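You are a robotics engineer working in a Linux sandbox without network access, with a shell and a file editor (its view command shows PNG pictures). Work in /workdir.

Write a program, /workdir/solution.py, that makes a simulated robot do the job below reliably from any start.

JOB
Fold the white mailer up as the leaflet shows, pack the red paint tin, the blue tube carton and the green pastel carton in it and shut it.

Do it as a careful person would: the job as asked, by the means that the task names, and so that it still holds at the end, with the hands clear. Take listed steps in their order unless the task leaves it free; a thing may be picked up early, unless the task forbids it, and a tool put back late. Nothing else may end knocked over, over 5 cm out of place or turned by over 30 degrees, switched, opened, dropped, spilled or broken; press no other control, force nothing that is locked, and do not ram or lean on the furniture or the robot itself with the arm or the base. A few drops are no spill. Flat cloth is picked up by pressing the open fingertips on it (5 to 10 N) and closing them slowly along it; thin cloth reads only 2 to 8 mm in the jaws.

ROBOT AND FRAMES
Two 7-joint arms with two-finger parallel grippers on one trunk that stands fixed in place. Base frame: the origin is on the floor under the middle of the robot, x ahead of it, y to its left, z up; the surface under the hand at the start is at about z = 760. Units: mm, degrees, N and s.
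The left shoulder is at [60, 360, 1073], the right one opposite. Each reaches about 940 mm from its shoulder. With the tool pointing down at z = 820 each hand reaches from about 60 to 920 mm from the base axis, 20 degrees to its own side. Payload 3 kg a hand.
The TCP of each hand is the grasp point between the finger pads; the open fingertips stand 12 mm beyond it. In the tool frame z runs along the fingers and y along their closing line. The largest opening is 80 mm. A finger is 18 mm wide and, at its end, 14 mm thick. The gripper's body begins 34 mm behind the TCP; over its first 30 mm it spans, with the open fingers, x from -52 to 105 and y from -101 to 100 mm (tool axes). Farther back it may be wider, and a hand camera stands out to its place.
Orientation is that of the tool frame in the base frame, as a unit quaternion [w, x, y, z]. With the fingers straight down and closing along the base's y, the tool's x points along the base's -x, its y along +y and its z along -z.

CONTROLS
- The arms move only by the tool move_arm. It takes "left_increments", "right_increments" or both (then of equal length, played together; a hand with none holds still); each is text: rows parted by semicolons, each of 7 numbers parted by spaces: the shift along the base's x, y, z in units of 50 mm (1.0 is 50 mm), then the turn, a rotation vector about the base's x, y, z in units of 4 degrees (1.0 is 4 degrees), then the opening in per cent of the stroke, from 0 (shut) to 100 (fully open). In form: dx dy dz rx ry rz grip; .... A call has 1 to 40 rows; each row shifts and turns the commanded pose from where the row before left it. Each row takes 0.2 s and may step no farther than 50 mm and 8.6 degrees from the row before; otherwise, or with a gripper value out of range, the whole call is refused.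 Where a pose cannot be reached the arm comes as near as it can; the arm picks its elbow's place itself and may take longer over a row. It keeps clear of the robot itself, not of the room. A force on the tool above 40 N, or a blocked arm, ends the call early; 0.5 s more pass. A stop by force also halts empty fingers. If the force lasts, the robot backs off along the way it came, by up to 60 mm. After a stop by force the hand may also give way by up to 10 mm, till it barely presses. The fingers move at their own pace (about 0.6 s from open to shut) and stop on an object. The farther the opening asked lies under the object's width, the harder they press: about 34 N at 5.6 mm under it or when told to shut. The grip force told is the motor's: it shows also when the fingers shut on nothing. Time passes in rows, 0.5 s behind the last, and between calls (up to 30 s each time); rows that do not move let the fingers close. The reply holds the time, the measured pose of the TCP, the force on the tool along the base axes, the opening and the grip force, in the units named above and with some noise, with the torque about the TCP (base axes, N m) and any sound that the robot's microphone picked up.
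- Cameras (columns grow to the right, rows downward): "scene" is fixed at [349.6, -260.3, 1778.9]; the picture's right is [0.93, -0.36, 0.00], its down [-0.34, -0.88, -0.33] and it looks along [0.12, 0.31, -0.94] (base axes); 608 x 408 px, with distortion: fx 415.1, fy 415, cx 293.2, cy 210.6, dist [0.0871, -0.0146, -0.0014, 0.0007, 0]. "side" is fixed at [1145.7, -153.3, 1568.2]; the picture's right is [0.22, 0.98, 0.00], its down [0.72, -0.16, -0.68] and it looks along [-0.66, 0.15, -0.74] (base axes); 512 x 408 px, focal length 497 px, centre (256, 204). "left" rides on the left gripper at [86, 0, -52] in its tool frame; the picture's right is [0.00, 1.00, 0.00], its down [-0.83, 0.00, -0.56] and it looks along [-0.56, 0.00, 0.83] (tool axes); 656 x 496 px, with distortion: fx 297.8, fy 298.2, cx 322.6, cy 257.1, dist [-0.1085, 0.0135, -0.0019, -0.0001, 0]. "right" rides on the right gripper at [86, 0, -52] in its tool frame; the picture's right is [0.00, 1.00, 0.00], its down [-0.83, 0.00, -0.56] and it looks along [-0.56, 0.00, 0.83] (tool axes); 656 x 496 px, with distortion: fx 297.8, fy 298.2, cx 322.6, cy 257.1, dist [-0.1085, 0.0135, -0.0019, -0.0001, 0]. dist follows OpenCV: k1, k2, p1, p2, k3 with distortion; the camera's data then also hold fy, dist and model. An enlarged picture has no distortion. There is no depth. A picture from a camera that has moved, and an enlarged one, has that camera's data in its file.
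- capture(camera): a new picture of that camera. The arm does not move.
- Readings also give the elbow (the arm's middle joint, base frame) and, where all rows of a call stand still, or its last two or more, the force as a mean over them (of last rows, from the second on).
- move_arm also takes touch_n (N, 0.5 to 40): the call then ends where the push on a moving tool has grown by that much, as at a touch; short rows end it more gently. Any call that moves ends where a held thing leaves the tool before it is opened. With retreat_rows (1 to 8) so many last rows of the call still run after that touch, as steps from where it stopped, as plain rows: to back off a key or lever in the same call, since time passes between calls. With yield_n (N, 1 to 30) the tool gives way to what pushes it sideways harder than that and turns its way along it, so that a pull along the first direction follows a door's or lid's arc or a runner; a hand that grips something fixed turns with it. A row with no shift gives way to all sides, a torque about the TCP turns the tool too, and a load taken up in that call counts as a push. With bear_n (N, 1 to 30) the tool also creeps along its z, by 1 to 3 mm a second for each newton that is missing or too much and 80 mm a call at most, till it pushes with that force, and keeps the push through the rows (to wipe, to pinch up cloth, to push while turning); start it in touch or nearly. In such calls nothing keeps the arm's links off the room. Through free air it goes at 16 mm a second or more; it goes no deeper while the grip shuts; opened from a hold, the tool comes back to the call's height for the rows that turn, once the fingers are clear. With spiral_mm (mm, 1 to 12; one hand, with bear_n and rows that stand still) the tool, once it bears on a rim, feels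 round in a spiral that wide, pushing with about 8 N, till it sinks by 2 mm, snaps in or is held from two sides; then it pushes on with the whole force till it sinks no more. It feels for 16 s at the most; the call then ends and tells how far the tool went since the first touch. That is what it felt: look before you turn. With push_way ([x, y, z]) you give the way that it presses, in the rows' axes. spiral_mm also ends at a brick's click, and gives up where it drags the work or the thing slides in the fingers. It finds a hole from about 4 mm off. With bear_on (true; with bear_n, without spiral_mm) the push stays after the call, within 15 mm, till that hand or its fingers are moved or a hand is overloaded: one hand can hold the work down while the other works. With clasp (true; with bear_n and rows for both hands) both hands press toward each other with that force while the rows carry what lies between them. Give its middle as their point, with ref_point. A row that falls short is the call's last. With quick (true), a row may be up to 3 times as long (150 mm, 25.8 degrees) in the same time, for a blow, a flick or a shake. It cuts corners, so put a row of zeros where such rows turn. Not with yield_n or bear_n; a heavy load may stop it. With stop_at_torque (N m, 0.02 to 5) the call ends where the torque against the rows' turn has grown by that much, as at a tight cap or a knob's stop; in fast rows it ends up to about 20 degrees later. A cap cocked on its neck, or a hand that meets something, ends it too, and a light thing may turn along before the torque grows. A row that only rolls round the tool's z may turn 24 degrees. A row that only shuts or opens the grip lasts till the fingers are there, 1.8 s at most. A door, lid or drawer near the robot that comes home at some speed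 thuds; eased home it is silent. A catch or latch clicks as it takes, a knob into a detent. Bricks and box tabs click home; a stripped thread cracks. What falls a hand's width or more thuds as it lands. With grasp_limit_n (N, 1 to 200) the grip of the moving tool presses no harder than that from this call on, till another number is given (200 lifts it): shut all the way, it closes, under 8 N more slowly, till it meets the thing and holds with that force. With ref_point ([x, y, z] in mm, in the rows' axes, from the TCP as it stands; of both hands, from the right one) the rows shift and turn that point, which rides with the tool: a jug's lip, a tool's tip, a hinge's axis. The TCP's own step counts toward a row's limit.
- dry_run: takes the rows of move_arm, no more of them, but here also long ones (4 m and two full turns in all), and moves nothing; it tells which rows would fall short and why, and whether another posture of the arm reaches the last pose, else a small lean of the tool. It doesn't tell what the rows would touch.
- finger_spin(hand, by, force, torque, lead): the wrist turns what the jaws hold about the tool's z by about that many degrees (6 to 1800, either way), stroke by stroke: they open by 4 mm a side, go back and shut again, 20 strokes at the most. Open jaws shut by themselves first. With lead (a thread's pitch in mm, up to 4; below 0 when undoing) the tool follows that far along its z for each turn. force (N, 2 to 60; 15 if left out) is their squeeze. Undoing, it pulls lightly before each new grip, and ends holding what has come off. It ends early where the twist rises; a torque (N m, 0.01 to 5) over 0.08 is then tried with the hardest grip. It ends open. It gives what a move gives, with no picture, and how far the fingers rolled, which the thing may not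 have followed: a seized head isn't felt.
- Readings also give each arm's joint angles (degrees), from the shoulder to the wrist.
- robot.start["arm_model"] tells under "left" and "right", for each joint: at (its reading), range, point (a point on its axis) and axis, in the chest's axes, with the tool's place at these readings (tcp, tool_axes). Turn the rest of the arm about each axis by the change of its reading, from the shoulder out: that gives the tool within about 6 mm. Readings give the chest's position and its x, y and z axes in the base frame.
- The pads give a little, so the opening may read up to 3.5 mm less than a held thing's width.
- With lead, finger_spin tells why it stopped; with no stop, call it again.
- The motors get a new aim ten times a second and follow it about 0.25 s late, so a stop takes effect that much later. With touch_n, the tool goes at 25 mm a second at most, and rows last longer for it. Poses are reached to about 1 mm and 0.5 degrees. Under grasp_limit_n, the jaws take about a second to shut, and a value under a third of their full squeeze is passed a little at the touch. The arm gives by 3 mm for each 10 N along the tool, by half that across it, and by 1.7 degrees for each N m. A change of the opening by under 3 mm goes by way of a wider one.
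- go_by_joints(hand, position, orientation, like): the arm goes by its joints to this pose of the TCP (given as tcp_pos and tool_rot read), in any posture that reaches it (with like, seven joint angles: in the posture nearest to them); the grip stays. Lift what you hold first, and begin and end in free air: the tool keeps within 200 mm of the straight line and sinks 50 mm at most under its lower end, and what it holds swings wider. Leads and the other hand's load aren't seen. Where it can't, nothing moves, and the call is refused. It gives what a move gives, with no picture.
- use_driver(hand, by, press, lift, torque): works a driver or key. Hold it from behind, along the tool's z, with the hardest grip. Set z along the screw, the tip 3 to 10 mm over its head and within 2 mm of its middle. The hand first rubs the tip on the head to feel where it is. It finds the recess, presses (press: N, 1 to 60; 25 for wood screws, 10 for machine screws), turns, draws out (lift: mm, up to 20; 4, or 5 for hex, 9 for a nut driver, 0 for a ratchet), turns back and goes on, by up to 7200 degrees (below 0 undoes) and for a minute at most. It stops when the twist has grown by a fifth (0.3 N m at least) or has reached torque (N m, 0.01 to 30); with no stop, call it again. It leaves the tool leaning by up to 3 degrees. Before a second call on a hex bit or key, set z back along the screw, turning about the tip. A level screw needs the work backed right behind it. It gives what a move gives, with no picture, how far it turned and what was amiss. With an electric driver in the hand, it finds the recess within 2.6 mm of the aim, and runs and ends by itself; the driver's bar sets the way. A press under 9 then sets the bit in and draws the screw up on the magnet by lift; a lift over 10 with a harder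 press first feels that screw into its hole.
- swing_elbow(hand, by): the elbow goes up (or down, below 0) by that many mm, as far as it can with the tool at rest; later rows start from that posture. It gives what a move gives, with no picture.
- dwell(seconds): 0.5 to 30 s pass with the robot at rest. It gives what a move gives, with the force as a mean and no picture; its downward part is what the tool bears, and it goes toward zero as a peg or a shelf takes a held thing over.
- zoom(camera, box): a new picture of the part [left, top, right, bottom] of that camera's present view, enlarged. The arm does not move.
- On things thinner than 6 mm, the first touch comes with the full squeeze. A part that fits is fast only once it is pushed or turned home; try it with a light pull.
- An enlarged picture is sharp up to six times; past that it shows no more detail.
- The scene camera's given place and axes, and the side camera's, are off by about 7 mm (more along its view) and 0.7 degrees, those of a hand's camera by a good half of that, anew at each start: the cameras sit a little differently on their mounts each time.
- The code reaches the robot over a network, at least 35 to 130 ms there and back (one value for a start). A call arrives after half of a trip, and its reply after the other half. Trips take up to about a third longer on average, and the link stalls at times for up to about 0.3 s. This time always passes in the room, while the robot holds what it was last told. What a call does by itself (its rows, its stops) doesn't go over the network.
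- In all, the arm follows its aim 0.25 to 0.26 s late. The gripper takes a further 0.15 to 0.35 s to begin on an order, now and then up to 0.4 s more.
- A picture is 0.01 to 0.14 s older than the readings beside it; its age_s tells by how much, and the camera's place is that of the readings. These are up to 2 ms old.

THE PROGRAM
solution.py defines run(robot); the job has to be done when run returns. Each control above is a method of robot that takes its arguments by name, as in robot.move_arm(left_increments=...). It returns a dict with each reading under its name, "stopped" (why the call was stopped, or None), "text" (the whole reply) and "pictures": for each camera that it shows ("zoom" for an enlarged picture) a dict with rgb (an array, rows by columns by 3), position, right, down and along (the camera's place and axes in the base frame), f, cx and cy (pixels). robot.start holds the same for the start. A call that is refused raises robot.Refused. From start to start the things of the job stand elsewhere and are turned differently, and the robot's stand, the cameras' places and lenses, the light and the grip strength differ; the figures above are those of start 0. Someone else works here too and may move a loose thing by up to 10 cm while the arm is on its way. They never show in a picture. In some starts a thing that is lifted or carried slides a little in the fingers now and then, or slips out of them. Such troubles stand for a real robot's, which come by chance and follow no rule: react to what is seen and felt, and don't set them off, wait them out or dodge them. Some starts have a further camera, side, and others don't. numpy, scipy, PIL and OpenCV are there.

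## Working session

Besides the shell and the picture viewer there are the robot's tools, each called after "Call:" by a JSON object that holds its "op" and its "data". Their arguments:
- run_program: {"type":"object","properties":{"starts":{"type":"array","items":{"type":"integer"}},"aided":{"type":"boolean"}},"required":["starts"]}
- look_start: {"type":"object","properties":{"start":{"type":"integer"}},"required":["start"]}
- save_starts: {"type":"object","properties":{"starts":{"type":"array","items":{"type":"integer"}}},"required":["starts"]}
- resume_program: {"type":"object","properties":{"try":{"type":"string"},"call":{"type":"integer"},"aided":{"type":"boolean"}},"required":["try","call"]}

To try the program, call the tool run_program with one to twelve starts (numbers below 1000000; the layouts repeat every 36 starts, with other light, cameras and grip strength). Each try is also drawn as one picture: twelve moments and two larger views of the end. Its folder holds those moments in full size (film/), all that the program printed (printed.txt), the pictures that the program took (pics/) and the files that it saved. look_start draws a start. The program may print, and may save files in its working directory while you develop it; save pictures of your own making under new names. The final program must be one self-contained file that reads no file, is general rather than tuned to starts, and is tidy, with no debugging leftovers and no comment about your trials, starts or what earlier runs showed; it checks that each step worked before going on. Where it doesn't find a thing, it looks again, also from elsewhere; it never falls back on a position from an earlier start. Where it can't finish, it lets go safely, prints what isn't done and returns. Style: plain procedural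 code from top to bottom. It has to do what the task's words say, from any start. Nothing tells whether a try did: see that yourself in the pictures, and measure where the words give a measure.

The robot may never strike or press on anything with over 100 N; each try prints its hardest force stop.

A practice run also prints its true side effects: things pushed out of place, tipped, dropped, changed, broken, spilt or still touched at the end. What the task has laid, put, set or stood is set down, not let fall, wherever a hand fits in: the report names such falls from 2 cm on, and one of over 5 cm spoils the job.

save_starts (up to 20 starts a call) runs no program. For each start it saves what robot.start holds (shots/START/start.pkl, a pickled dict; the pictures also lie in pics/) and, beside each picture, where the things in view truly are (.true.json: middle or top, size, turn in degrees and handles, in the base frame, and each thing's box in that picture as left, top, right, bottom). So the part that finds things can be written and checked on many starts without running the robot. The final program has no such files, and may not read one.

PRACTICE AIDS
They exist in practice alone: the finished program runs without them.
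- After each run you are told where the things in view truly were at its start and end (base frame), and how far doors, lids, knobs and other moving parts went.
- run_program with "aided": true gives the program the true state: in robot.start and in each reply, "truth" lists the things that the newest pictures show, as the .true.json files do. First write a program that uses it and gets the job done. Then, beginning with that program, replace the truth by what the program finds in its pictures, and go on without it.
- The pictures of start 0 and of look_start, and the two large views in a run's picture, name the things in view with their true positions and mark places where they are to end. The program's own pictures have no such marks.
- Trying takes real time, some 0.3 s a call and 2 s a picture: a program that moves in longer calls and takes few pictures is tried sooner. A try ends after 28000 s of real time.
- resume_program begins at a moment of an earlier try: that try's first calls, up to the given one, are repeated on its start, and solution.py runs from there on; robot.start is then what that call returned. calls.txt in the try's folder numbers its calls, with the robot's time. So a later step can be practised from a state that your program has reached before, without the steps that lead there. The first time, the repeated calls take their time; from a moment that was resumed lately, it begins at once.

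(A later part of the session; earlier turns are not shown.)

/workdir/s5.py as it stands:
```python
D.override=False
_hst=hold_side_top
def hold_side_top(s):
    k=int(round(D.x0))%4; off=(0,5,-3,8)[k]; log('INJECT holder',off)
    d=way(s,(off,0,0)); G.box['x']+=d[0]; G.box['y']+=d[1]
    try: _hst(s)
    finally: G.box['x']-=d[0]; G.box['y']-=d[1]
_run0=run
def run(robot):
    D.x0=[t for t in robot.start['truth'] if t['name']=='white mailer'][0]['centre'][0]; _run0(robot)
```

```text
truly, at the end (base frame, mm): white mailer middle [620.0, 76.0, 761.0], turned -91.0 degrees; red paint tin middle [630.0, 76.0, 772.0], turned 90.0 degrees; white mailer inside top [624.0, 75.0, 763.0], turned -91.0 degrees; blue tube carton middle [632.0, 71.0, 789.0], turned 89.0 degrees; green pastel carton middle [632.0, 71.0, 806.0], turned 89.0 degrees; white mailer right wall top middle [618.0, -10.0, 821.0], turned to 88.4 degrees (shut 90.0, open 0.0); white mailer left wall top middle [622.0, 161.0, 821.0], turned to 90.3 degrees (shut 90.0, open 0.0); white mailer right front ear middle [587.0, -9.0, 790.0], turned to 89.5 degrees (shut 90.0, open 0.0); white mailer right outer wall middle [618.0, -13.0, 791.0], turned to 89.5 degrees (shut 90.0, open 0.0); white mailer left front ear middle [591.0, 161.0, 790.0], turned to 89.6 degrees (shut 90.0, open 0.0); white mailer right inner wall middle [618.0, -6.0, 792.0], turned to 90.9 degrees (shut 90.0, open 0.0); white mailer right lid wing middle [619.0, 1.0, 797.0], turned to 96.5 degrees (shut 90.0, open 0.0); white mailer left outer wall middle [622.0, 164.0, 791.0], turned to 89.5 degrees (shut 90.0, open 0.0); white mailer left inner wall middle [622.0, 157.0, 791.0], turned to 89.0 degrees (shut 90.0, open 0.0); white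 mailer left lid wing middle [622.0, 150.0, 797.0], turned to 96.6 degrees (shut 90.0, open 0.0); white mailer right back ear middle [648.0, -10.0, 789.0], turned to 89.5 degrees (shut 90.0, open 0.0)
truly, parts that move: white mailer right inner wall turns from 90 (shut) to 0 (open) degrees: -0 at the start, -0 to 109.8 on the way, 90.9 at the end; white mailer right wall top turns from 90 (shut) to 0 (open) degrees: -0 at the start, -0.1 to 97.9 on the way, 88.4 at the end; white mailer left front ear turns from 90 (shut) to 0 (open) degrees: -0 at the start, -9.8 to 160 on the way, 89.6 at the end; white mailer left inner wall turns from 90 (shut) to 0 (open) degrees: -0 at the start, -0 to 110.5 on the way, 89 at the end; white mailer left wall top turns from 90 (shut) to 0 (open) degrees: -0 at the start, -0.6 to 98.2 on the way, 90.3 at the end; white mailer right front ear turns from 90 (shut) to 0 (open) degrees: -0 at the start, -9.8 to 150.4 on the way, 89.5 at the end; white mailer left outer wall turns from 90 (shut) to 0 (open) degrees: -0.1 at the start, -0.5 to 90.5 on the way, 89.5 at the end; white mailer right outer wall turns from 90 (shut) to 0 (open) degrees: -0.1 at the start, -0.8 to 90.5 on the way, 89.5 at the end
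The mailer is folded, packed and shut.

start 70: the program ran to its end; ended at 962 s after 477 calls; force stops 0; side effects: none; picture: runs/046_start70/film.png
truly, at the start (base frame, mm): white mailer middle [609.0, -60.0, 762.0], turned -65.0 degrees; red paint tin middle [640.0, 210.0, 769.0], turned 37.0 degrees; white mailer inside top [613.0, -58.0, 764.0], turned -65.0 degrees; blue tube carton middle [624.0, -403.0, 768.0], turned -139.0 degrees; green pastel carton middle [640.0, -499.0, 768.0], turned -38.0 degrees; white mailer left inner wall middle [533.0, 107.0, 762.0], turned to 0.0 degrees (shut 90.0, open 0.0); white mailer left wall top middle [546.0, 77.0, 762.0], turned to 0.0 degrees (shut 90.0, open 0.0); white mailer left outer wall middle [560.0, 47.0, 762.0], turned to -0.0 degrees (shut 90.0, open 0.0); white mailer left front ear middle [489.0, 5.0, 762.0], turned to 0.0 degrees (shut 90.0, open 0.0); white mailer left back ear middle [639.0, 73.0, 763.0], turned to 0.0 degrees (shut 90.0, open 0.0); white mailer right front ear middle [580.0, -193.0, 762.0], turned to -0.0 degrees (shut 90.0, open 0.0); white mailer front wall middle [534.0, -95.0, 762.0], turned to 0.0 degrees (shut 90.0, open 0.0); white mailer left lid wing middle [719.0, 99.0, 763.0], turned to 0.0 degrees (shut 90.0, open 0.0); white mailer back wall middle [685.0, -25.0, 763.0], turned to 0.0 degrees (shut 90.0, open 0.0); white mailer lid middle [760.0, 9.0, 764.0], turned to -0.0 degrees (shut 90.0, open 0.0); white mailer right outer wall middle [658.0, -167.0, 763.0], turned to -0.0 degrees (shut 90.0, open 0.0)
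truly, at the end (base frame, mm): white mailer middle [606.0, 80.0, 761.0], turned -91.0 degrees; red paint tin middle [618.0, 81.0, 772.0], turned -92.0 degrees; white mailer inside top [610.0, 80.0, 763.0], turned -91.0 degrees; blue tube carton middle [617.0, 79.0, 789.0], turned -92.0 degrees; green pastel carton middle [618.0, 78.0, 806.0], turned -91.0 degrees; white mailer right wall top middle [604.0, -5.0, 821.0], turned to 87.3 degrees (shut 90.0, open 0.0); white mailer left wall top middle [608.0, 165.0, 821.0], turned to 87.9 degrees (shut 90.0, open 0.0); white mailer left front ear middle [578.0, 166.0, 790.0], turned to 89.5 degrees (shut 90.0, open 0.0); white mailer right front ear middle [574.0, -4.0, 790.0], turned to 89.5 degrees (shut 90.0, open 0.0); white mailer right outer wall middle [604.0, -8.0, 791.0], turned to 89.5 degrees (shut 90.0, open 0.0); white mailer left outer wall middle [609.0, 169.0, 791.0], turned to 89.5 degrees (shut 90.0, open 0.0); white mailer right inner wall middle [605.0, -1.0, 792.0], turned to 92.0 degrees (shut 90.0, open 0.0); white mailer left inner wall middle [608.0, 161.0, 792.0], turned to 91.4 degrees (shut 90.0, open 0.0); white mailer right lid wing middle [605.0, 4.0, 797.0], turned to 93.5 degrees (shut 90.0, open 0.0); white mailer left lid wing middle [609.0, 155.0, 797.0], turned to 96.6 degrees (shut 90.0, open 0.0); white mailer right back ear middle [634.0, -6.0, 789.0], turned to 89.5 degrees (shut 90.0, open 0.0)
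truly, parts that move: white mailer left inner wall turns from 90 (shut) to 0 (open) degrees: 0 at the start, 0 to 110.6 on the way, 91.4 at the end; white mailer left wall top turns from 90 (shut) to 0 (open) degrees: 0 at the start, -0.6 to 99 on the way, 87.9 at the end; white mailer left outer wall turns from 90 (shut) to 0 (open) degrees: -0 at the start, -0.7 to 90.4 on the way, 89.5 at the end; white mailer left front ear turns from 90 (shut) to 0 (open) degrees: 0 at the start, -7.1 to 156.6 on the way, 89.5 at the end; white mailer left back ear turns from 90 (shut) to 0 (open) degrees: 0 at the start, -27.8 to 157.1 on the way, 89.5 at the end; white mailer right front ear turns from 90 (shut) to 0 (open) degrees: -0 at the start, -7.1 to 158.2 on the way, 89.5 at the end; white mailer front wall turns from 90 (shut) to 0 (open) degrees: 0 at the start, 0 to 138.2 on the way, 89.1 at the end; white mailer left lid wing turns from 90 (shut) to 0 (open) degrees: 0 at the start, 0 to 163.3 on the way, 96.6 at the end
The mailer is folded, packed and shut.
```

```bash
cd /workdir; cat p0.py p1.py p2.py p3.py > solution.py; ./lq 046 | cut -c1-330; grep -h INJECT runs/046*/log.txt | tr '\n' ' '
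```

```text
start147: fw=81/79 bw=90/90 L191 q0.64 e(5.0 -0.1 0.0) lid=8/0 llw=97/96 rlw=98/97 lid=-59/-57 tf=65/60 INJECT holder 8 lid=122/91
start37: fw=80/79 L154 q0.68 e(4.0 -1.5 0.6) bw=90/88 L169 q0.62 e(5.6 0.5 0.0) L199 q0.67 e(4.9 0.5 0.1) bw=78/74 bw=72/69 L267 q0.70 e(3.6 -1.5 -0.3) L301 q0.70 e(3.9 -1.2 -0.1) llw=99/98 rlw=95/97 lid=-54/-54 tf=56/58 L400 q0.64 e(3.2 -0.2 0.4) L427 q0.65 e(3.7 -0.2 0.4) L455 q0.65 e(3.2 -0.2 0.4) INJECT holder 0 #466 shut! l
start42: fw=79/78 bw=90/90 llw=100/96 rlw=95/94 lid=-54/-54 tf=59/58 INJECT holder 0 L472 q0.76 e(0.2 0.8 -1.6) lid=127/91
start44: fw=80/79 bw=90/88 L157 q0.56 e(7.8 0.2 0.1) llw=98/96 rlw=98/96 L353 q0.75 e(4.0 1.3 -0.4) lid=-59/-55 tf=63/58 L383 q0.66 e(3.5 1.2 0.1) INJECT holder 0 lid=126/91
start46: I22 red q0.85 (5.0 -3.0 -1.2) fw=79/79 bw=93/89 L205 q0.70 e(3.5 -0.3 0.1) llw=95/95 rlw=93/94 lid=-55/-57 tf=60/59 INJECT holder -3 lid=123/91
start49: fw=80/78 bw=90/88 llw=102/98 rlw=102/97 lid=-54/-56 tf=56/59 INJECT holder -3 lid=68/65 tf=113/105 INJECT holder -3 lid=124/92
start52: fw=81/80 bw=90/89 bw=66/68 bw=66/68 llw=101/98 rlw=96/96 lid=-54/-57 tf=63/58 INJECT holder -3 lid=129/91
start57: I16 red q0.85 (4.0 0.0 0.5) fw=78/79 bw=90/88 L200 q0.75 e(5.1 -0.5 -0.5) L300 q0.64 e(5.6 -0.7 -0.4) llw=102/98 rlw=100/97 lid=-54/-56 tf=60/58 I385 red q0.94 (4.0 0.3 -1.2) INJECT holder -3 lid=123/91
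start58: fw=80/78 bw=90/89 llw=102/97 rlw=98/98 lid=-54/-58 tf=54/61 INJECT holder 5 lid=127/91
start64: fw=81/79 bw=90/89 llw=96/94 rlw=95/96 lid=-54/-59 tf=56/59 #419 pack! I430 red q0.17 none I432 red q0.20 none I434 red q0.22 none INJECT holder 8 lid=122/91
start70: fw=79/78 bw=90/88 L154 q0.62 e(5.4 -0.1 -0.2) llw=100/97 rlw=95/94 L352 q0.79 e(3.2 0.2 -0.0) lid=-54/-56 tf=58/59 INJECT holder 5 lid=127/91
start72: I34 gre q0.89 (-9.0 -5.0 -89.4) fw=79/78 bw=90/88 llw=100/96 rlw=96/96 lid=-54/-53 tf=58/58 INJECT holder 5 #462 shut! lid=-54/-53 INJECT holder 5 lid=127/91
INJECT holder 8 INJECT holder 0 INJECT holder 0 INJECT holder 0 INJECT holder 0 INJECT holder -3 INJECT holder -3 INJECT holder -3 INJECT holder -3 INJECT holder -3 INJECT holder 5 INJECT holder 8 INJECT holder 5 INJECT holder 5 INJECT holder 5 
```

```bash
cd /workdir; ls; wc -l p*.py solution.py
```

```text
MUJOCO_LOG.TXT
__pycache__
a1.py
a2.py
a3.py
a4.py
a5.py
a6.py
a7.py
a8.py
bak
bk.py
c1.py
c10.py
c2.py
c3.py
c4.py
c5.py
c6.py
c7.py
c8.py
c9.py
chk.py
dev.py
dv.py
dw.py
fv.py
fw.py
geo.py
gp.py
hg.py
k2.py
kin.py
lay.pkl
layouts.pkl
lg
lib.py
lk.py
lk2.py
log.txt
lq
mk.sh
mont.py
old
old_st1.py.txt
p0.py
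p1.py
p2.py
p3.py
p3_035.py
pics
pr1.py
pr2.py
rect.py
rep
rr.py
rs.py
runs
s1.py
s2.py
s3.py
s4.py
s5.py
shots
solution.py
st.py
start0
t1.py
t10.py
t11.py
t12.py
t13.py
t14.py
t15.py
t2.py
t20.py
t21.py
t3.py
t4.py
t5.py
t6.py
t7.py
t8.py
t9.py
tbl.py
tl.py
tl2.py
v
v1.py
vt.py
vw.py
wr
   196 p0.py
   337 p1.py
   151 p2.py
   429 p3.py
   367 p3_035.py
    20 pr1.py
    14 pr2.py
  1113 solution.py
  2627 total
```

```bash
cd /workdir; cat p3.py
```

```text
# ---------------------------------------------------------------- bringing the blank into place

# Where a hand can press on the flat blank, from its middle.
MIDDLE = V(0, 55, 0)
SPOTS = [V(s * x, y, 0) - MIDDLE for s in HAND for x, y in ((185, -25), (185, 25), (108, -80), (50, -88), (100, 175), (40, 245))]
MAT = 290    # a cutting mat begins this far behind the table's edge, and card catches on it when pushed up against it


def slide(goal, turn):
    """Press on the flat blank with both hands, side by side, and carry its middle to the goal while turning it."""
    axes = mailer_axes()
    start = place(G.box) + axes @ MIDDLE
    def margin(pair):
        ends = [[middle + rz(angle) @ axes @ spot for spot in pair] for middle, angle in ((start, 0), (goal, turn))]
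        return min(min(left[1] - right[1] - 240, 3 * (min(left[0], right[0]) - G.edge - 22)) for right, left in ends)
    while max(map(margin, permutations(SPOTS, 2))) < 0 and abs(turn) > 5:
        turn *= .9
    spots = dict(zip((1, -1), max(permutations(SPOTS, 2), key=margin)))
    def at(s, k, z):
        return start + (goal - start) * k + rz(turn * k) @ axes @ spots[s] + V(0, 0, 12 + z), rz(turn * (k - .5)) @ DOWN, 6
    both({s: [at(s, 0, 110)] for s in HAND})
    both({s: [at(s, 0, 9)] for s in HAND})
    push = dict(bear_n=6, push_way=[0, 0, -1])
    both({s: [STAY] * 7 for s in HAND}, **push)
    n = 2 + int((np.linalg.norm(goal - start) + 3.3 * abs(turn)) / 4)
    for part in np.array_split(np.arange(1, n + 1), 1 + n // 39):
        both({s: [at(s, k / n, G.aim[s][0][2] - TABLE - 12) for k in part] for s in HAND}, **push)
    both({s: [shift(s, (0, 0, 110))] for s in HAND})
    x, y, _ = goal - rz(turn) @ axes @ MIDDLE
    G.box.update(x=x, y=y, yaw=G.box['yaw'] + turn)


def berth():
    """The x for the floor's middle. If the flap doesn't lie on the mat already, the blank has to keep short of it."""
    flap = max((place(G.box) + mailer_axes() @ V(x, 268, 0))[0] for x in (-60, 60))
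    return G.edge + (82 if flap > G.edge + MAT + 15 and abs(wrap(G.box['yaw'] + 90)) < 70 else 3)


def slide_toward_edge():
    goal = V(berth() + MIDDLE[1], 0, TABLE)
    off_the_mat_first = berth() < G.edge + 40 and (place(G.box) + mailer_axes() @ MIDDLE)[0] > goal[0] + 30
    slide(goal, 0 if off_the_mat_first else np.clip(wrap(-90 - G.box['yaw']), -65, 65))


def at_edge():
    """Whether the blank lies square, with its front wall jutting out over the table's edge."""
    return abs(wrap(G.box['yaw'] + 90)) < 4 and abs(G.box['x'] - berth()) < 8 and abs(G.box['y']) < 60


def check_pinch(s, what):
    if not 1.3 < width(s) < 5:
        raise Mishap('the fingers have missed the ' + what)


def carry(x, y, yaw):
    """Pinch the front wall and slide the mailer to this place."""
    def at(z, grip): return pose(-1, (40, -59, z), 90, tx=6, grip=grip)
    move(-1, at(100, 46), at(36, 46), at(36, 0), STAY)
    check_pinch(-1, 'front wall')
    if G.box['x'] < G.edge + 25:    # tip it over the table's edge, so that the flap passes over the mat's
        move(-1, *[shift(-1, (0, y, z)) for y, z in ((0, -6), (32, -3), (55, 0), (88, 0))], step=8)
        G.box['x'] += 88
    start = V(G.box['x'], G.box['y'], yaw + wrap(G.box['yaw'] - yaw))
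    change, path = V(x, y, yaw) - start, []
    for k in np.linspace(0, 1, 3 + int((np.linalg.norm(change[:2]) + 4 * abs(change[2])) / 18)):
        G.box.update(zip(('x', 'y', 'yaw'), start + k * change))
        path.append(at(37, 0))
    move(-1, *path, at(36, 0), at(36, 30), STAY, at(100, 30))


def lies_at(x, y, yaw):
    return np.hypot(G.box['x'] - x, G.box['y'] - y) < 20 and abs(wrap(G.box['yaw'] - yaw)) < 6


# ---------------------------------------------------------------- folding
# Card springs back by some two fifths, so each fold is taken well past square and held there for a while.

def front_wall():
    """Push against the jutting edge of the front wall, so that it rises with the finger, and fold it over."""
    def at(y, z, lean, up=0): return pose(-1, (62, y, z), 180, tx=lean, at=(0, 9, up), grip=0)
    def rim(a, off=0, up=0): return at(-54 - 59 * cos(a) - off, 1 + 58 * sin(a) + up, 12 + a / 14, 13.5)
    angle = G.box['front']
    both({1: [pose(1, (116, 32, 130), 110, grip=80), pose(1, (94, 32, 60), 180), pose(1, (94, 32, 8), 180)],
          -1: [pose(-1, (130, -100, 140), 110, grip=0), rim(angle, 9, 70), rim(angle, 9)]})
    press(1, 22)
    if angle < 25:
        push = dict(bear_n=7, push_way=list(way(-1, (0, 1, 0))))
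        move(-1, *[STAY] * 7, **push)
        move(-1, *[shift(-1, (0, 58.5 * (cos(angle) - cos(a)), 58.5 * (sin(a) - sin(angle))))
                   for a in np.linspace(angle, 40, 12)[1:]], step=4, **push)
    if move(-1, *[rim(a) for a in (32, 40, 48, 56, 65, 74) if a > (angle if angle > 25 else 40)], at(-53, 43, 18), step=9, touch_n=14):
        raise Mishap('the front wall has caught on the finger')
    move(-1, at(-39, 36, 18), at(-27, 30, 18), at(-21, 25, 18), *[STAY] * 18, step=9)
    move(-1, at(-33, 38, 18), at(-55, 47, 18), at(-80, 40, 18), at(-95, 45, 18), at(-95, 90, 10), step=20)
    move(1, shift(1, (0, 0, 90)))
    G.box['front'] = 78


def meet_edge(s, d):
    """Lower the fingers to the table and move them along d till they push against the card's edge."""
    move(s, shift(s, (0, 0, -16)), step=4, touch_n=2)
    push = dict(bear_n=4, push_way=list(way(s, d)))
    for k in range(5):
        before = reading(s, 'tcp_pos')
        move(s, *[shift(s, (0, 0, .3 * (k == 0)))] * 5, **push)
        if -force(s) @ way(s, d) > 2.2 and (reading(s, 'tcp_pos') - before) @ way(s, d) < 1.5:
            return push
    raise Mishap("the finger has missed the card's edge")


def lift_far_edge():
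    """Lift the flap's edge with one finger, get the other finger under it, and raise it half way. Gives that finger's x."""
    def at(p, spin, lean, roll, finger, up=0): return pose(1, p, spin, -lean, roll, rz(spin) @ (29.5 * finger, -9, up), 30)
    move(1, at((-42, 278, 90), 5, 0, 0, -1), at((-42, 278, 8), 5, 0, 0, -1))
    push = meet_edge(1, (0, -1, 0))
    p = finger_point(1, rz(5) @ (-29.5, -9, 0))
    move(1, at(p + (0, -1, 23), 5, 0, 20, -1), at(p + (0, -1.5, 25), 0, 18, 20, -1), at(p + (0, -1.5, 27), -2, 18, 20, -1), turn=3, **push)
    x, y, _ = finger_point(1, rz(-2) @ (29.5, -9, 18))
    rim = [at((x, 54 + (y - 54) * cos(a), 1.5 + (y - 54) * sin(a)), spin, lean, roll, 1, up) for a, spin, lean, roll, up in (
        (9, -2, 22, 14, 17), (13, -2, 25, 6, 16), (20, 0, 27, 0, 15), (28, 2, 28, 0, 15), (36, 2, 28, 0, 15), (45, 2, 25, 0, 15),
        (52, 2, 20, 0, 15))]
    move(1, *rim, step=10, turn=4)
    return x


def back_wall():
    """Hold the blank down at its side, and fold the back wall over by the lid."""
    def behind(a, r, lean, spin=0):
        return pose(1, (x, 54 + r * cos(a), 1.5 + r * sin(a)), spin, lean, np.clip(a - 55, 0, 18), (14.5, -9, 0), 0)
    move(-1, pose(-1, (190, -8, 110), 90, ty=15, at=(9, 0, 0), grip=46), pose(-1, (177, -8, 8), 90, ty=15, at=(9, 0, 0)))
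    press(-1, 20)
    if G.box['back'] < 12:
        x, angle = lift_far_edge(), 52
    else:
        x, angle = 15, G.box['back'] - 5
        move(1, behind(angle + 15, 270, -20), behind(angle - 3, 240, -20))
    arc = [(10, 208, -28), (20, 208, -28), (30, 208, -28), (40, 207, -26), (48, 206, -22), (57, 204, -18), (62, 202, -15), (70, 201, -8),
           (80, 200, 0), (90, 200, 0, 5), (100, 198, -3, 10), (110, 195, -8, 15), (120, 190, -14, 20), (130, 182, -20, 20),
           (139, 160, -25, 20), (141, 110, -28, 20), (142, 53, -28, 20)]
    move(1, *[behind(*point) for point in arc if point[0] > angle - 4], step=18)
    move(1, behind(156, 53, -28, 20), *[STAY] * 78, step=10)
    move(1, *[behind(*point) for point in arc[:6:-1]], pose(1, (x, 160, 200), ty=15), pose(1, (120, 160, 240)), pose(1, (240, 120, 220)), step=30)
    home(1)
    move(-1, shift(-1, (10, 0, 100)))
    G.box.update(back=87, lid=2)


def hold_front(s, x, lean, y):
    """Pinch the front wall, set it upright and hold the mailer down by it."""
    def at(z, grip, out=0, y=y): return pose(s, (x + out * sin(lean), y, z), 90, tx=-54 - y, ty=lean, grip=grip)
    move(s, at(140, 46, 105, -70), at(85, 46, 50), at(38, 46), at(38, 0), STAY, at(38, 0, y=-54.5))
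    check_pinch(s, 'front wall')
    press(s, 12)
    G.box['front'] = 89


def let_go(s):
    p, R, _ = G.aim[s]
    move(s, opening(30), STAY, (p - 35 * R[:, 2], None, None), (p - 70 * R[:, 2] + way(s, (0, -60, 0)), None, None),
         pose(s, (200, -110, 150), 90, grip=30))


def back_ear(s):
    """Reach behind the ear from under the wing, and sweep it in."""
    def at(a, r, spin, lean, out, grip, off=1.5):
        p = V(85, 57 + max(0, a - 110) * .2, 34) + r * V(cos(a), -sin(a), 0) + off * V(sin(a), cos(a), 0)
        return pose(s, p, spin, lean * cos(spin), lean * sin(spin) + out, rz(spin) @ V(grip / 2, 9, 0), grip)
    p, R, _ = pose(s, (119, 87, 34), 100, 8, 25, rz(100) @ V(40, 9, 0))
    move(s, *[(p + way(s, d), R, 80) for d in ((70, 0, 70), (30, 0, 5), (0, 0, 0))])
    arc = [at(0, 34, 90, 25, 0, 80), at(20, 34, 75, 25, 0, 80), at(40, 33, 55, 25, 0, 66), at(60, 32, 35, 22, 0, 52),
           at(80, 31, 12, 16, 9, 40), at(100, 30, 0, 14, 16, 36), at(120, 30, 0, 14, 17, 36), at(140, 31, 0, 15, 17, 36),
           at(162, 32, 0, 16, 17, 36)]
    move(s, *arc, *[STAY] * 20, step=8, turn=7)
    move(s, *arc[-2:4:-1], at(75, 33, 0, 14, 14, 50), step=14)
    move(s, shift(s, (10, -12, 60)), step=25)
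    G.box.update({('back ear', s): 90, 'back': 66})


def front_ear(s):
    def at(a, r=38, off=1.5):
        p = V(85, -57, 24) + r * V(cos(a), sin(a), 0) + off * V(sin(a), -cos(a), 0)
        return pose(s, p, ty=12, at=(-14.5, 9 if a <= 90 else -9, 0), grip=0)
    p, R, _ = at(0, 32, 16)
    move(s, (p + V(0, 0, 70), R, 0), (p, R, 0))
    arc = [at(0, 32), at(20, 36), at(40), at(60, 42), at(85, 44), at(100, 28), at(120, 34), at(140), at(154)]
    move(s, *arc, *[STAY] * 20, step=8)
    move(s, *arc[-2:4:-1], at(70, 30), step=14)
    move(s, shift(s, (22, -10, 80)), step=25)
    G.box['front ear', s] = 90


def ears(s):
    hold_front(-s, 57, 28, -59)
    back_ear(s)
    front_ear(s)
    home(s)
    let_go(-s)


def stand_back_wall(s):
    """Push the sagging back wall upright again, so that its ears lie low enough for the side wall to roll over them."""
    def at(a, x=35): return pose(s, (x, 54 + 203 * cos(a), 1.5 + 203 * sin(a)), ty=15, at=(0, -9, 0), grip=0)
    move(s, at(72, 200), at(53, 200), at(53), step=30)
    move(s, at(62), at(72), at(83), at(96), *[STAY] * 10, at(83), at(72), at(72, 200), step=20)
    G.box.update(back=87, lid=1)


def clear_wing(s):
    """Push the lid's wing back, in case it leans forward into the way of the rising side wall."""
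    def at(x, y, z): return pose(s, (x, y, z), 90, 20, 45, (0, 14.5, 0), 0)
    move(s, at(200, 25, 160), at(112, 25, 118))
    move(s, at(112, 45, 118), at(112, 53, 118), STAY, at(112, 35, 118), at(170, 25, 140), step=10)


def astride(s, grip, z, x=90.5, lean=0):
    """The jaws astride a side wall, with the outer one's tip at x."""
    return pose(s, (x, -8, z), ty=lean, at=(grip / 2, 0, 0), grip=grip)


def lift_side_edge(s):
    """Lift the side's edge as was done with the flap's. Gives the finger's y."""
    def at(p, spin, lean, roll, finger, up=0): return pose(s, p, 90 + spin, roll, lean, rz(spin) @ (-9, 29.5 * finger, up), 30)
    def rim(a, lean, roll, up): return at((88 + (x - 88) * cos(a), y, 1.5 + (x - 88) * sin(a)), -2, lean, roll, -1, up)
    move(s, at((220, 29, 80), 5, 0, 0, 1), at((220, 29, 8), 5, 0, 0, 1))
    push = meet_edge(s, (-1, 0, 0))
    p = finger_point(s, rz(5) @ (-9, 29.5, 0), 90)
    move(s, at(p + (-1, 0, 20), 5, 0, 18, 1), at(p + (-2, 0, 23), 0, 16, 18, 1), at(p + (-2.5, 0, 25), -2, 16, 18, 1), turn=3, **push)
    x, y, _ = finger_point(s, rz(-2) @ (-9, -29.5, 17), 90)
    move(s, rim(13, 22, 14, 17), rim(16, 27, 9, 16), rim(21, 34, 4, 16), rim(29, 40, 0, 17), rim(40, 40, 0, 18), step=8, turn=4)
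    return y


def roll_side(s):
    """Stand the outer wall up and roll the inner wall over it, ending with the jaws astride the two."""
    def up(a, r, roll, lean): return pose(s, (89.7 + r * cos(a), y, 1.5 + r * sin(a)), 90, roll, lean, (-9, -14.5, 0), 0)
    def over(a, spin, grip, y=-10, roll=0):
        p = V(88.2 - 46 * sin(a), y, 60.6 + 46 * cos(a)) + 1.5 * V(cos(a), 0, sin(a))
        return pose(s, p, spin, roll, 10, (-(grip / 2 + 14.5) * cos(spin) - 9 * sin(spin), 0, 0), grip)
    angle, y = G.box['outer', s], -30
    if G.box['inner', s]:    # it has been rolled, and has sprung half open
        move(s, *[astride(s, *point) for point in ((70, 110, 200, 45), (70, 32, 170, 45), (70, 34, 130, 45), (70, 46, 108, 45),
                                                   (70, 50, 90.5, 40), (60, 50, 90.5, 20), (48, 50), (48, 38))], step=12, turn=5)
        return
    if angle < 12:
        y = lift_side_edge(s)
    else:
        move(s, up(angle + 15, 190, 0, 40), up(angle - 7, 150, 0, 40), up(angle - 7, 112, 0, 40), step=15)
    move(s, up(48, 106, 5, 36), up(58, 106, 10, 27), up(68, 107, 18, 19), up(80, 107, 18, 14),
         over(0, 90, 0, y + 14, 18), over(25, 90, 0, y + 14, 18), over(35, 45, 0, -14, 10), over(40, 0, 0), step=10)
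    G.box.update({('outer', s): 50, ('top', s): 46, ('inner', s): 50})
    move(s, over(45, 0, 56), over(65, 0, 56), astride(s, 56, 70, 98.5), astride(s, 56, 48, 98.5), astride(s, 48, 38), step=8)


def lock_side(s):
    """Squeeze the side wall together, then push it down with a light grip till its two tabs click into their slots."""
    G.clicks = 0
    move(s, astride(s, 36, 30), astride(s, 34, 22), STAY, step=6)
    for push in (18, 22, 26):
        move(s, astride(s, 24, 22), STAY, astride(s, 16, 22), STAY, astride(s, 0, 22, 85.2), *[STAY] * 4, step=6, grasp_limit_n=200)
        for _ in range(4):
            if width(s) > 10.5:    # the tabs drag on the floor: rock them free
                move(s, astride(s, 0, 22, 85.2, 5), astride(s, 0, 22, 85.2), STAY, STAY, turn=2)
        if not 7 < width(s) < 12:
            continue
        move(s, *[STAY] * 14, bear_n=push, push_way=[0, 0, -1], grasp_limit_n=10)
        if G.clicks:
            move(s, opening(14), STAY)
            move(s, *[STAY] * 8, bear_n=16, push_way=[0, 0, -1])
            G.box.update({('outer', s): 90, ('top', s): 88, ('inner', s): 92, ('front ear', s): 90, ('back ear', s): 90, 'back': 89, 'lid': 0})
            break
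    move(s, opening(30), STAY, shift(s, (0, 0, 70)), shift(s, (60, -50, 100)), grasp_limit_n=200)
    return G.clicks > 0


def side_wall(s):
    hold_front(-s, 50, 28, -55)
    if not G.locked[-s]:
        stand_back_wall(s)
        clear_wing(s)
    roll_side(s)
    G.locked[s] = lock_side(s)
    home(s)
    let_go(-s)


def wing(s):
    """Take the lid's wing between the open jaws and fold it onto the lid."""
    def at(x, y, z, grip=38): return pose(s, (x, y + grip / 2, z), 90, ty=68, at=(-9, 0, 0), grip=grip)
    hold_front(-s, 10, 13, -54.5)
    arc = [at(110, 82, 105), at(110, 68, 105), at(109, 54, 105), at(103, 41, 106), at(92, 31, 108), at(78, 25, 111),
           at(62, 23, 114), at(47, 24, 116, 34), at(44, 32, 116, 24), at(44, 42, 116, 13)]
    move(s, pose(s, (220, 100, 150), 90, ty=35, grip=38), at(150, 85, 115), arc[0])
    move(s, *arc[1:], *[STAY] * 45, step=7)
    move(s, *arc[-2:4:-1], at(110, 25, 115), at(160, 25, 130), pose(s, (220, 25, 160), 90, ty=30), step=20)
    G.box['wing', s] = 93
    home(s)
    let_go(-s)


def tuck_flap():
    """Pinch the flap and fold it, while bending the lid far back, so that it stays clear of the packing."""
    def at(back, fold, grip=0, r=30):
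        p = V(25, 54, 60.5) + 104.5 * V(0, sin(back), cos(back)) + r * V(0, sin(back - fold), cos(back - fold))
        return pose(1, p + V(max(0, r - 30) * .4, 0, 0), 90, fold - back, 20, grip=grip)
    hold_front(-1, 10, 13, -54.5)
    move(1, pose(1, (170, 50, 270), 90, ty=20, grip=40), at(-2, 0, 40, 75), at(-2, 0, 40), at(-2, 0), STAY)
    check_pinch(1, 'tuck flap')
    arc = [at(10, 12), at(22, 28), at(35, 45), at(48, 62), at(62, 77), at(76, 90), at(90, 100), at(104, 108)]
    move(1, *arc, *[STAY] * 15, at(90, 96), at(74, 80), at(57, 62), step=12, turn=5)
    move(1, at(57, 62, 30), STAY, at(57, 62, 30, 90), pose(1, (170, 60, 220), 90, ty=20))
    G.box.update(back=90, lid=-55, flap=58)
    home(1)
    let_go(-1)


def hold_side_top(s):
    """Bear on the side wall's top with the fingertips, beside the lid's way. Where they miss it, try farther in."""
    def at(x, z): return pose(s, (x, -8, z), -90, ty=87, at=(9, 0, 0), grip=50)
    lie_down(s)
    for x in (84, 81, 78):
        move(s, at(120, 90))
        move(s, at(x, 70))
        if move(s, at(x, 56), step=2, touch_n=6):
            return press(s, 18)
    raise Mishap("the fingers have missed the side wall's top")


def shut():
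    """Push the lid over, steer its flap in behind the front wall between the open jaws, and press it home."""
    def on_lid(a, r, off, x): return V(x, 58, 60.5) + r * V(0, -sin(a), cos(a)) + off * V(0, cos(a), sin(a))
    def behind(a, r, off, pitch=0, x=60): return beside(1, on_lid(a, r, off, x), pitch, grip=0)
    def at(a, r, pitch=0): return beside(1, on_lid(a, r, 1.5, 57), pitch, (9, 24, 0), 48)
    def fold(a, flap, depth):
        """One jaw on the lid at angle a, the other that deep down the flap, which it holds at that angle."""
        slant = np.degrees(np.arcsin(depth * sin(flap) / 46.5))
        return at(a, 104.5 + depth * cos(flap) - 46.5 * cos(slant), a - 90 + slant)
    hold_side_top(-1)
    lie_down(1)
    move(1, behind(-60, 88, 40, x=130), behind(-60, 88, 40))
    move(1, behind(-50, 86, 22), behind(-30, 84, 21), behind(0, 84, 17), behind(20, 84, 18), behind(34, 84, 18, -20),
         behind(46, 72, 10.5, -44, 55), step=12)
    move(1, opening(48), STAY, at(46, 88, -40), fold(46, 45, 41), step=8)
    for stage in ((46, 60, 42), (46, 74, 40), (46, 86, 37), (46, 100, 35), (48, 110, 34), (56, 110, 32), (64, 106, 28), (72, 100, 21)):
        if move(1, fold(*stage), STAY, step=6, turn=4, touch_n=15):
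            raise Mishap('the lid is stuck')
    move(1, at(73, 60), at(77, 82), at(88, 86), step=6, turn=4)
    move(1, *[STAY] * 20, bear_n=10, push_way=[0, 0, -1])
    for s in HAND:
        move(s, shift(s, (0, 0, 12)), shift(s, (10, 0, 40)), beside(s, (210, 20, 170)), step=15)
    G.box.update(lid=90, flap=90)


# ---------------------------------------------------------------- the job

def achieve(what, step, done, unsure=(), tries=3):
    """Do the step and look at what came of it, until it is done."""
    for _ in range(tries):
        if done():
            return
        try:
            step()
            home(1, -1)
        except Mishap as trouble:
            print('Trying to %s: %s' % (what, trouble))
            back_off()
        look(*unsure)
    if not done():
        raise Unfinished('could not ' + what)


def bring_to(x, y, yaw):
    achieve('slide the mailer into place', lambda: carry(x, y, yaw), lambda: lies_at(x, y, yaw))


def fold_up():
    home(1, -1, elbows=OUT)
    achieve('bring the blank to the edge', slide_toward_edge, at_edge, tries=10)
    achieve('fold the front wall', front_wall, lambda: G.box['front'] > 73, ['front'])
    bring_to(G.edge + 88, -30, -100 - (G.edge - 320) / 4)    # turned so that the far edge is within reach
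    achieve('fold the back wall', back_wall, lambda: G.box['back'] > 81, ['back'])
    G.line = LINE
    bring_to(min(590, G.edge + 220), LINE, -90)
    for s in (1, -1):
        pair = [('front ear', s), ('back ear', s)]
        achieve('fold the ears in', lambda: ears(s), lambda: min(G.box[ear] for ear in pair) > 65, ['back', *pair])
    for s in (-1, 1):
        achieve('roll the side wall in', lambda: side_wall(s), lambda: G.locked[s] and G.box['outer', s] > 75, [('outer', s)])
    home(1, -1, elbows=UP)
    for s in (-1, 1):
        achieve("fold the lid's wing", lambda: wing(s), lambda: G.box['wing', s] > 87, [('wing', s)])
    achieve('fold the tuck flap', tuck_flap, lambda: G.box['lid'] < -35 and G.box['flap'] > 30, ['lid', 'flap'])


def pack_all():
    G.level = 3
    home(1, -1, elbows=ASLANT)
    for name, (_, _, high) in ITEMS.items():
        for _ in range(8):
            s = -1 if G.items[name]['y'] > G.box['y'] else 1
            try:
                pack(s, name)
            except Mishap as trouble:
                print('Packing the %s: %s' % (name, trouble))
                back_off()
            if in_box(s, name):
                break
            look_for(name)
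        else:
            raise Unfinished('could not pack the ' + name)
        G.level += high
        del G.items[name]
        home(1, -1)
        look()


def run(robot):
    G.robot, G.reply, G.aim, G.clicks, G.line, G.elbows = robot, robot.start, {}, 0, 0, UP
    G.white, G.locked = {s: V(.06, .02) for s in HAND}, {s: False for s in HAND}
    for s in HAND:
        take_aim_from_readings(s, min(80, width(s)))
    stages = [('find the things', survey), ('make room', clear_room), ('fold the mailer up', fold_up), ('pack it', pack_all),
              ('shut it', lambda: achieve('shut the lid', shut, lambda: G.box['lid'] > 82, ['lid']))]
    for k, (_, stage) in enumerate(stages):
        try:
            stage()
        except (Unfinished, Mishap, robot.Refused) as trouble:
            back_off()
            return print('Stopped: %s. Not done: %s.' % (trouble, ', '.join(name for name, _ in stages[k:])))
    print('The mailer is folded, packed and shut.')
```

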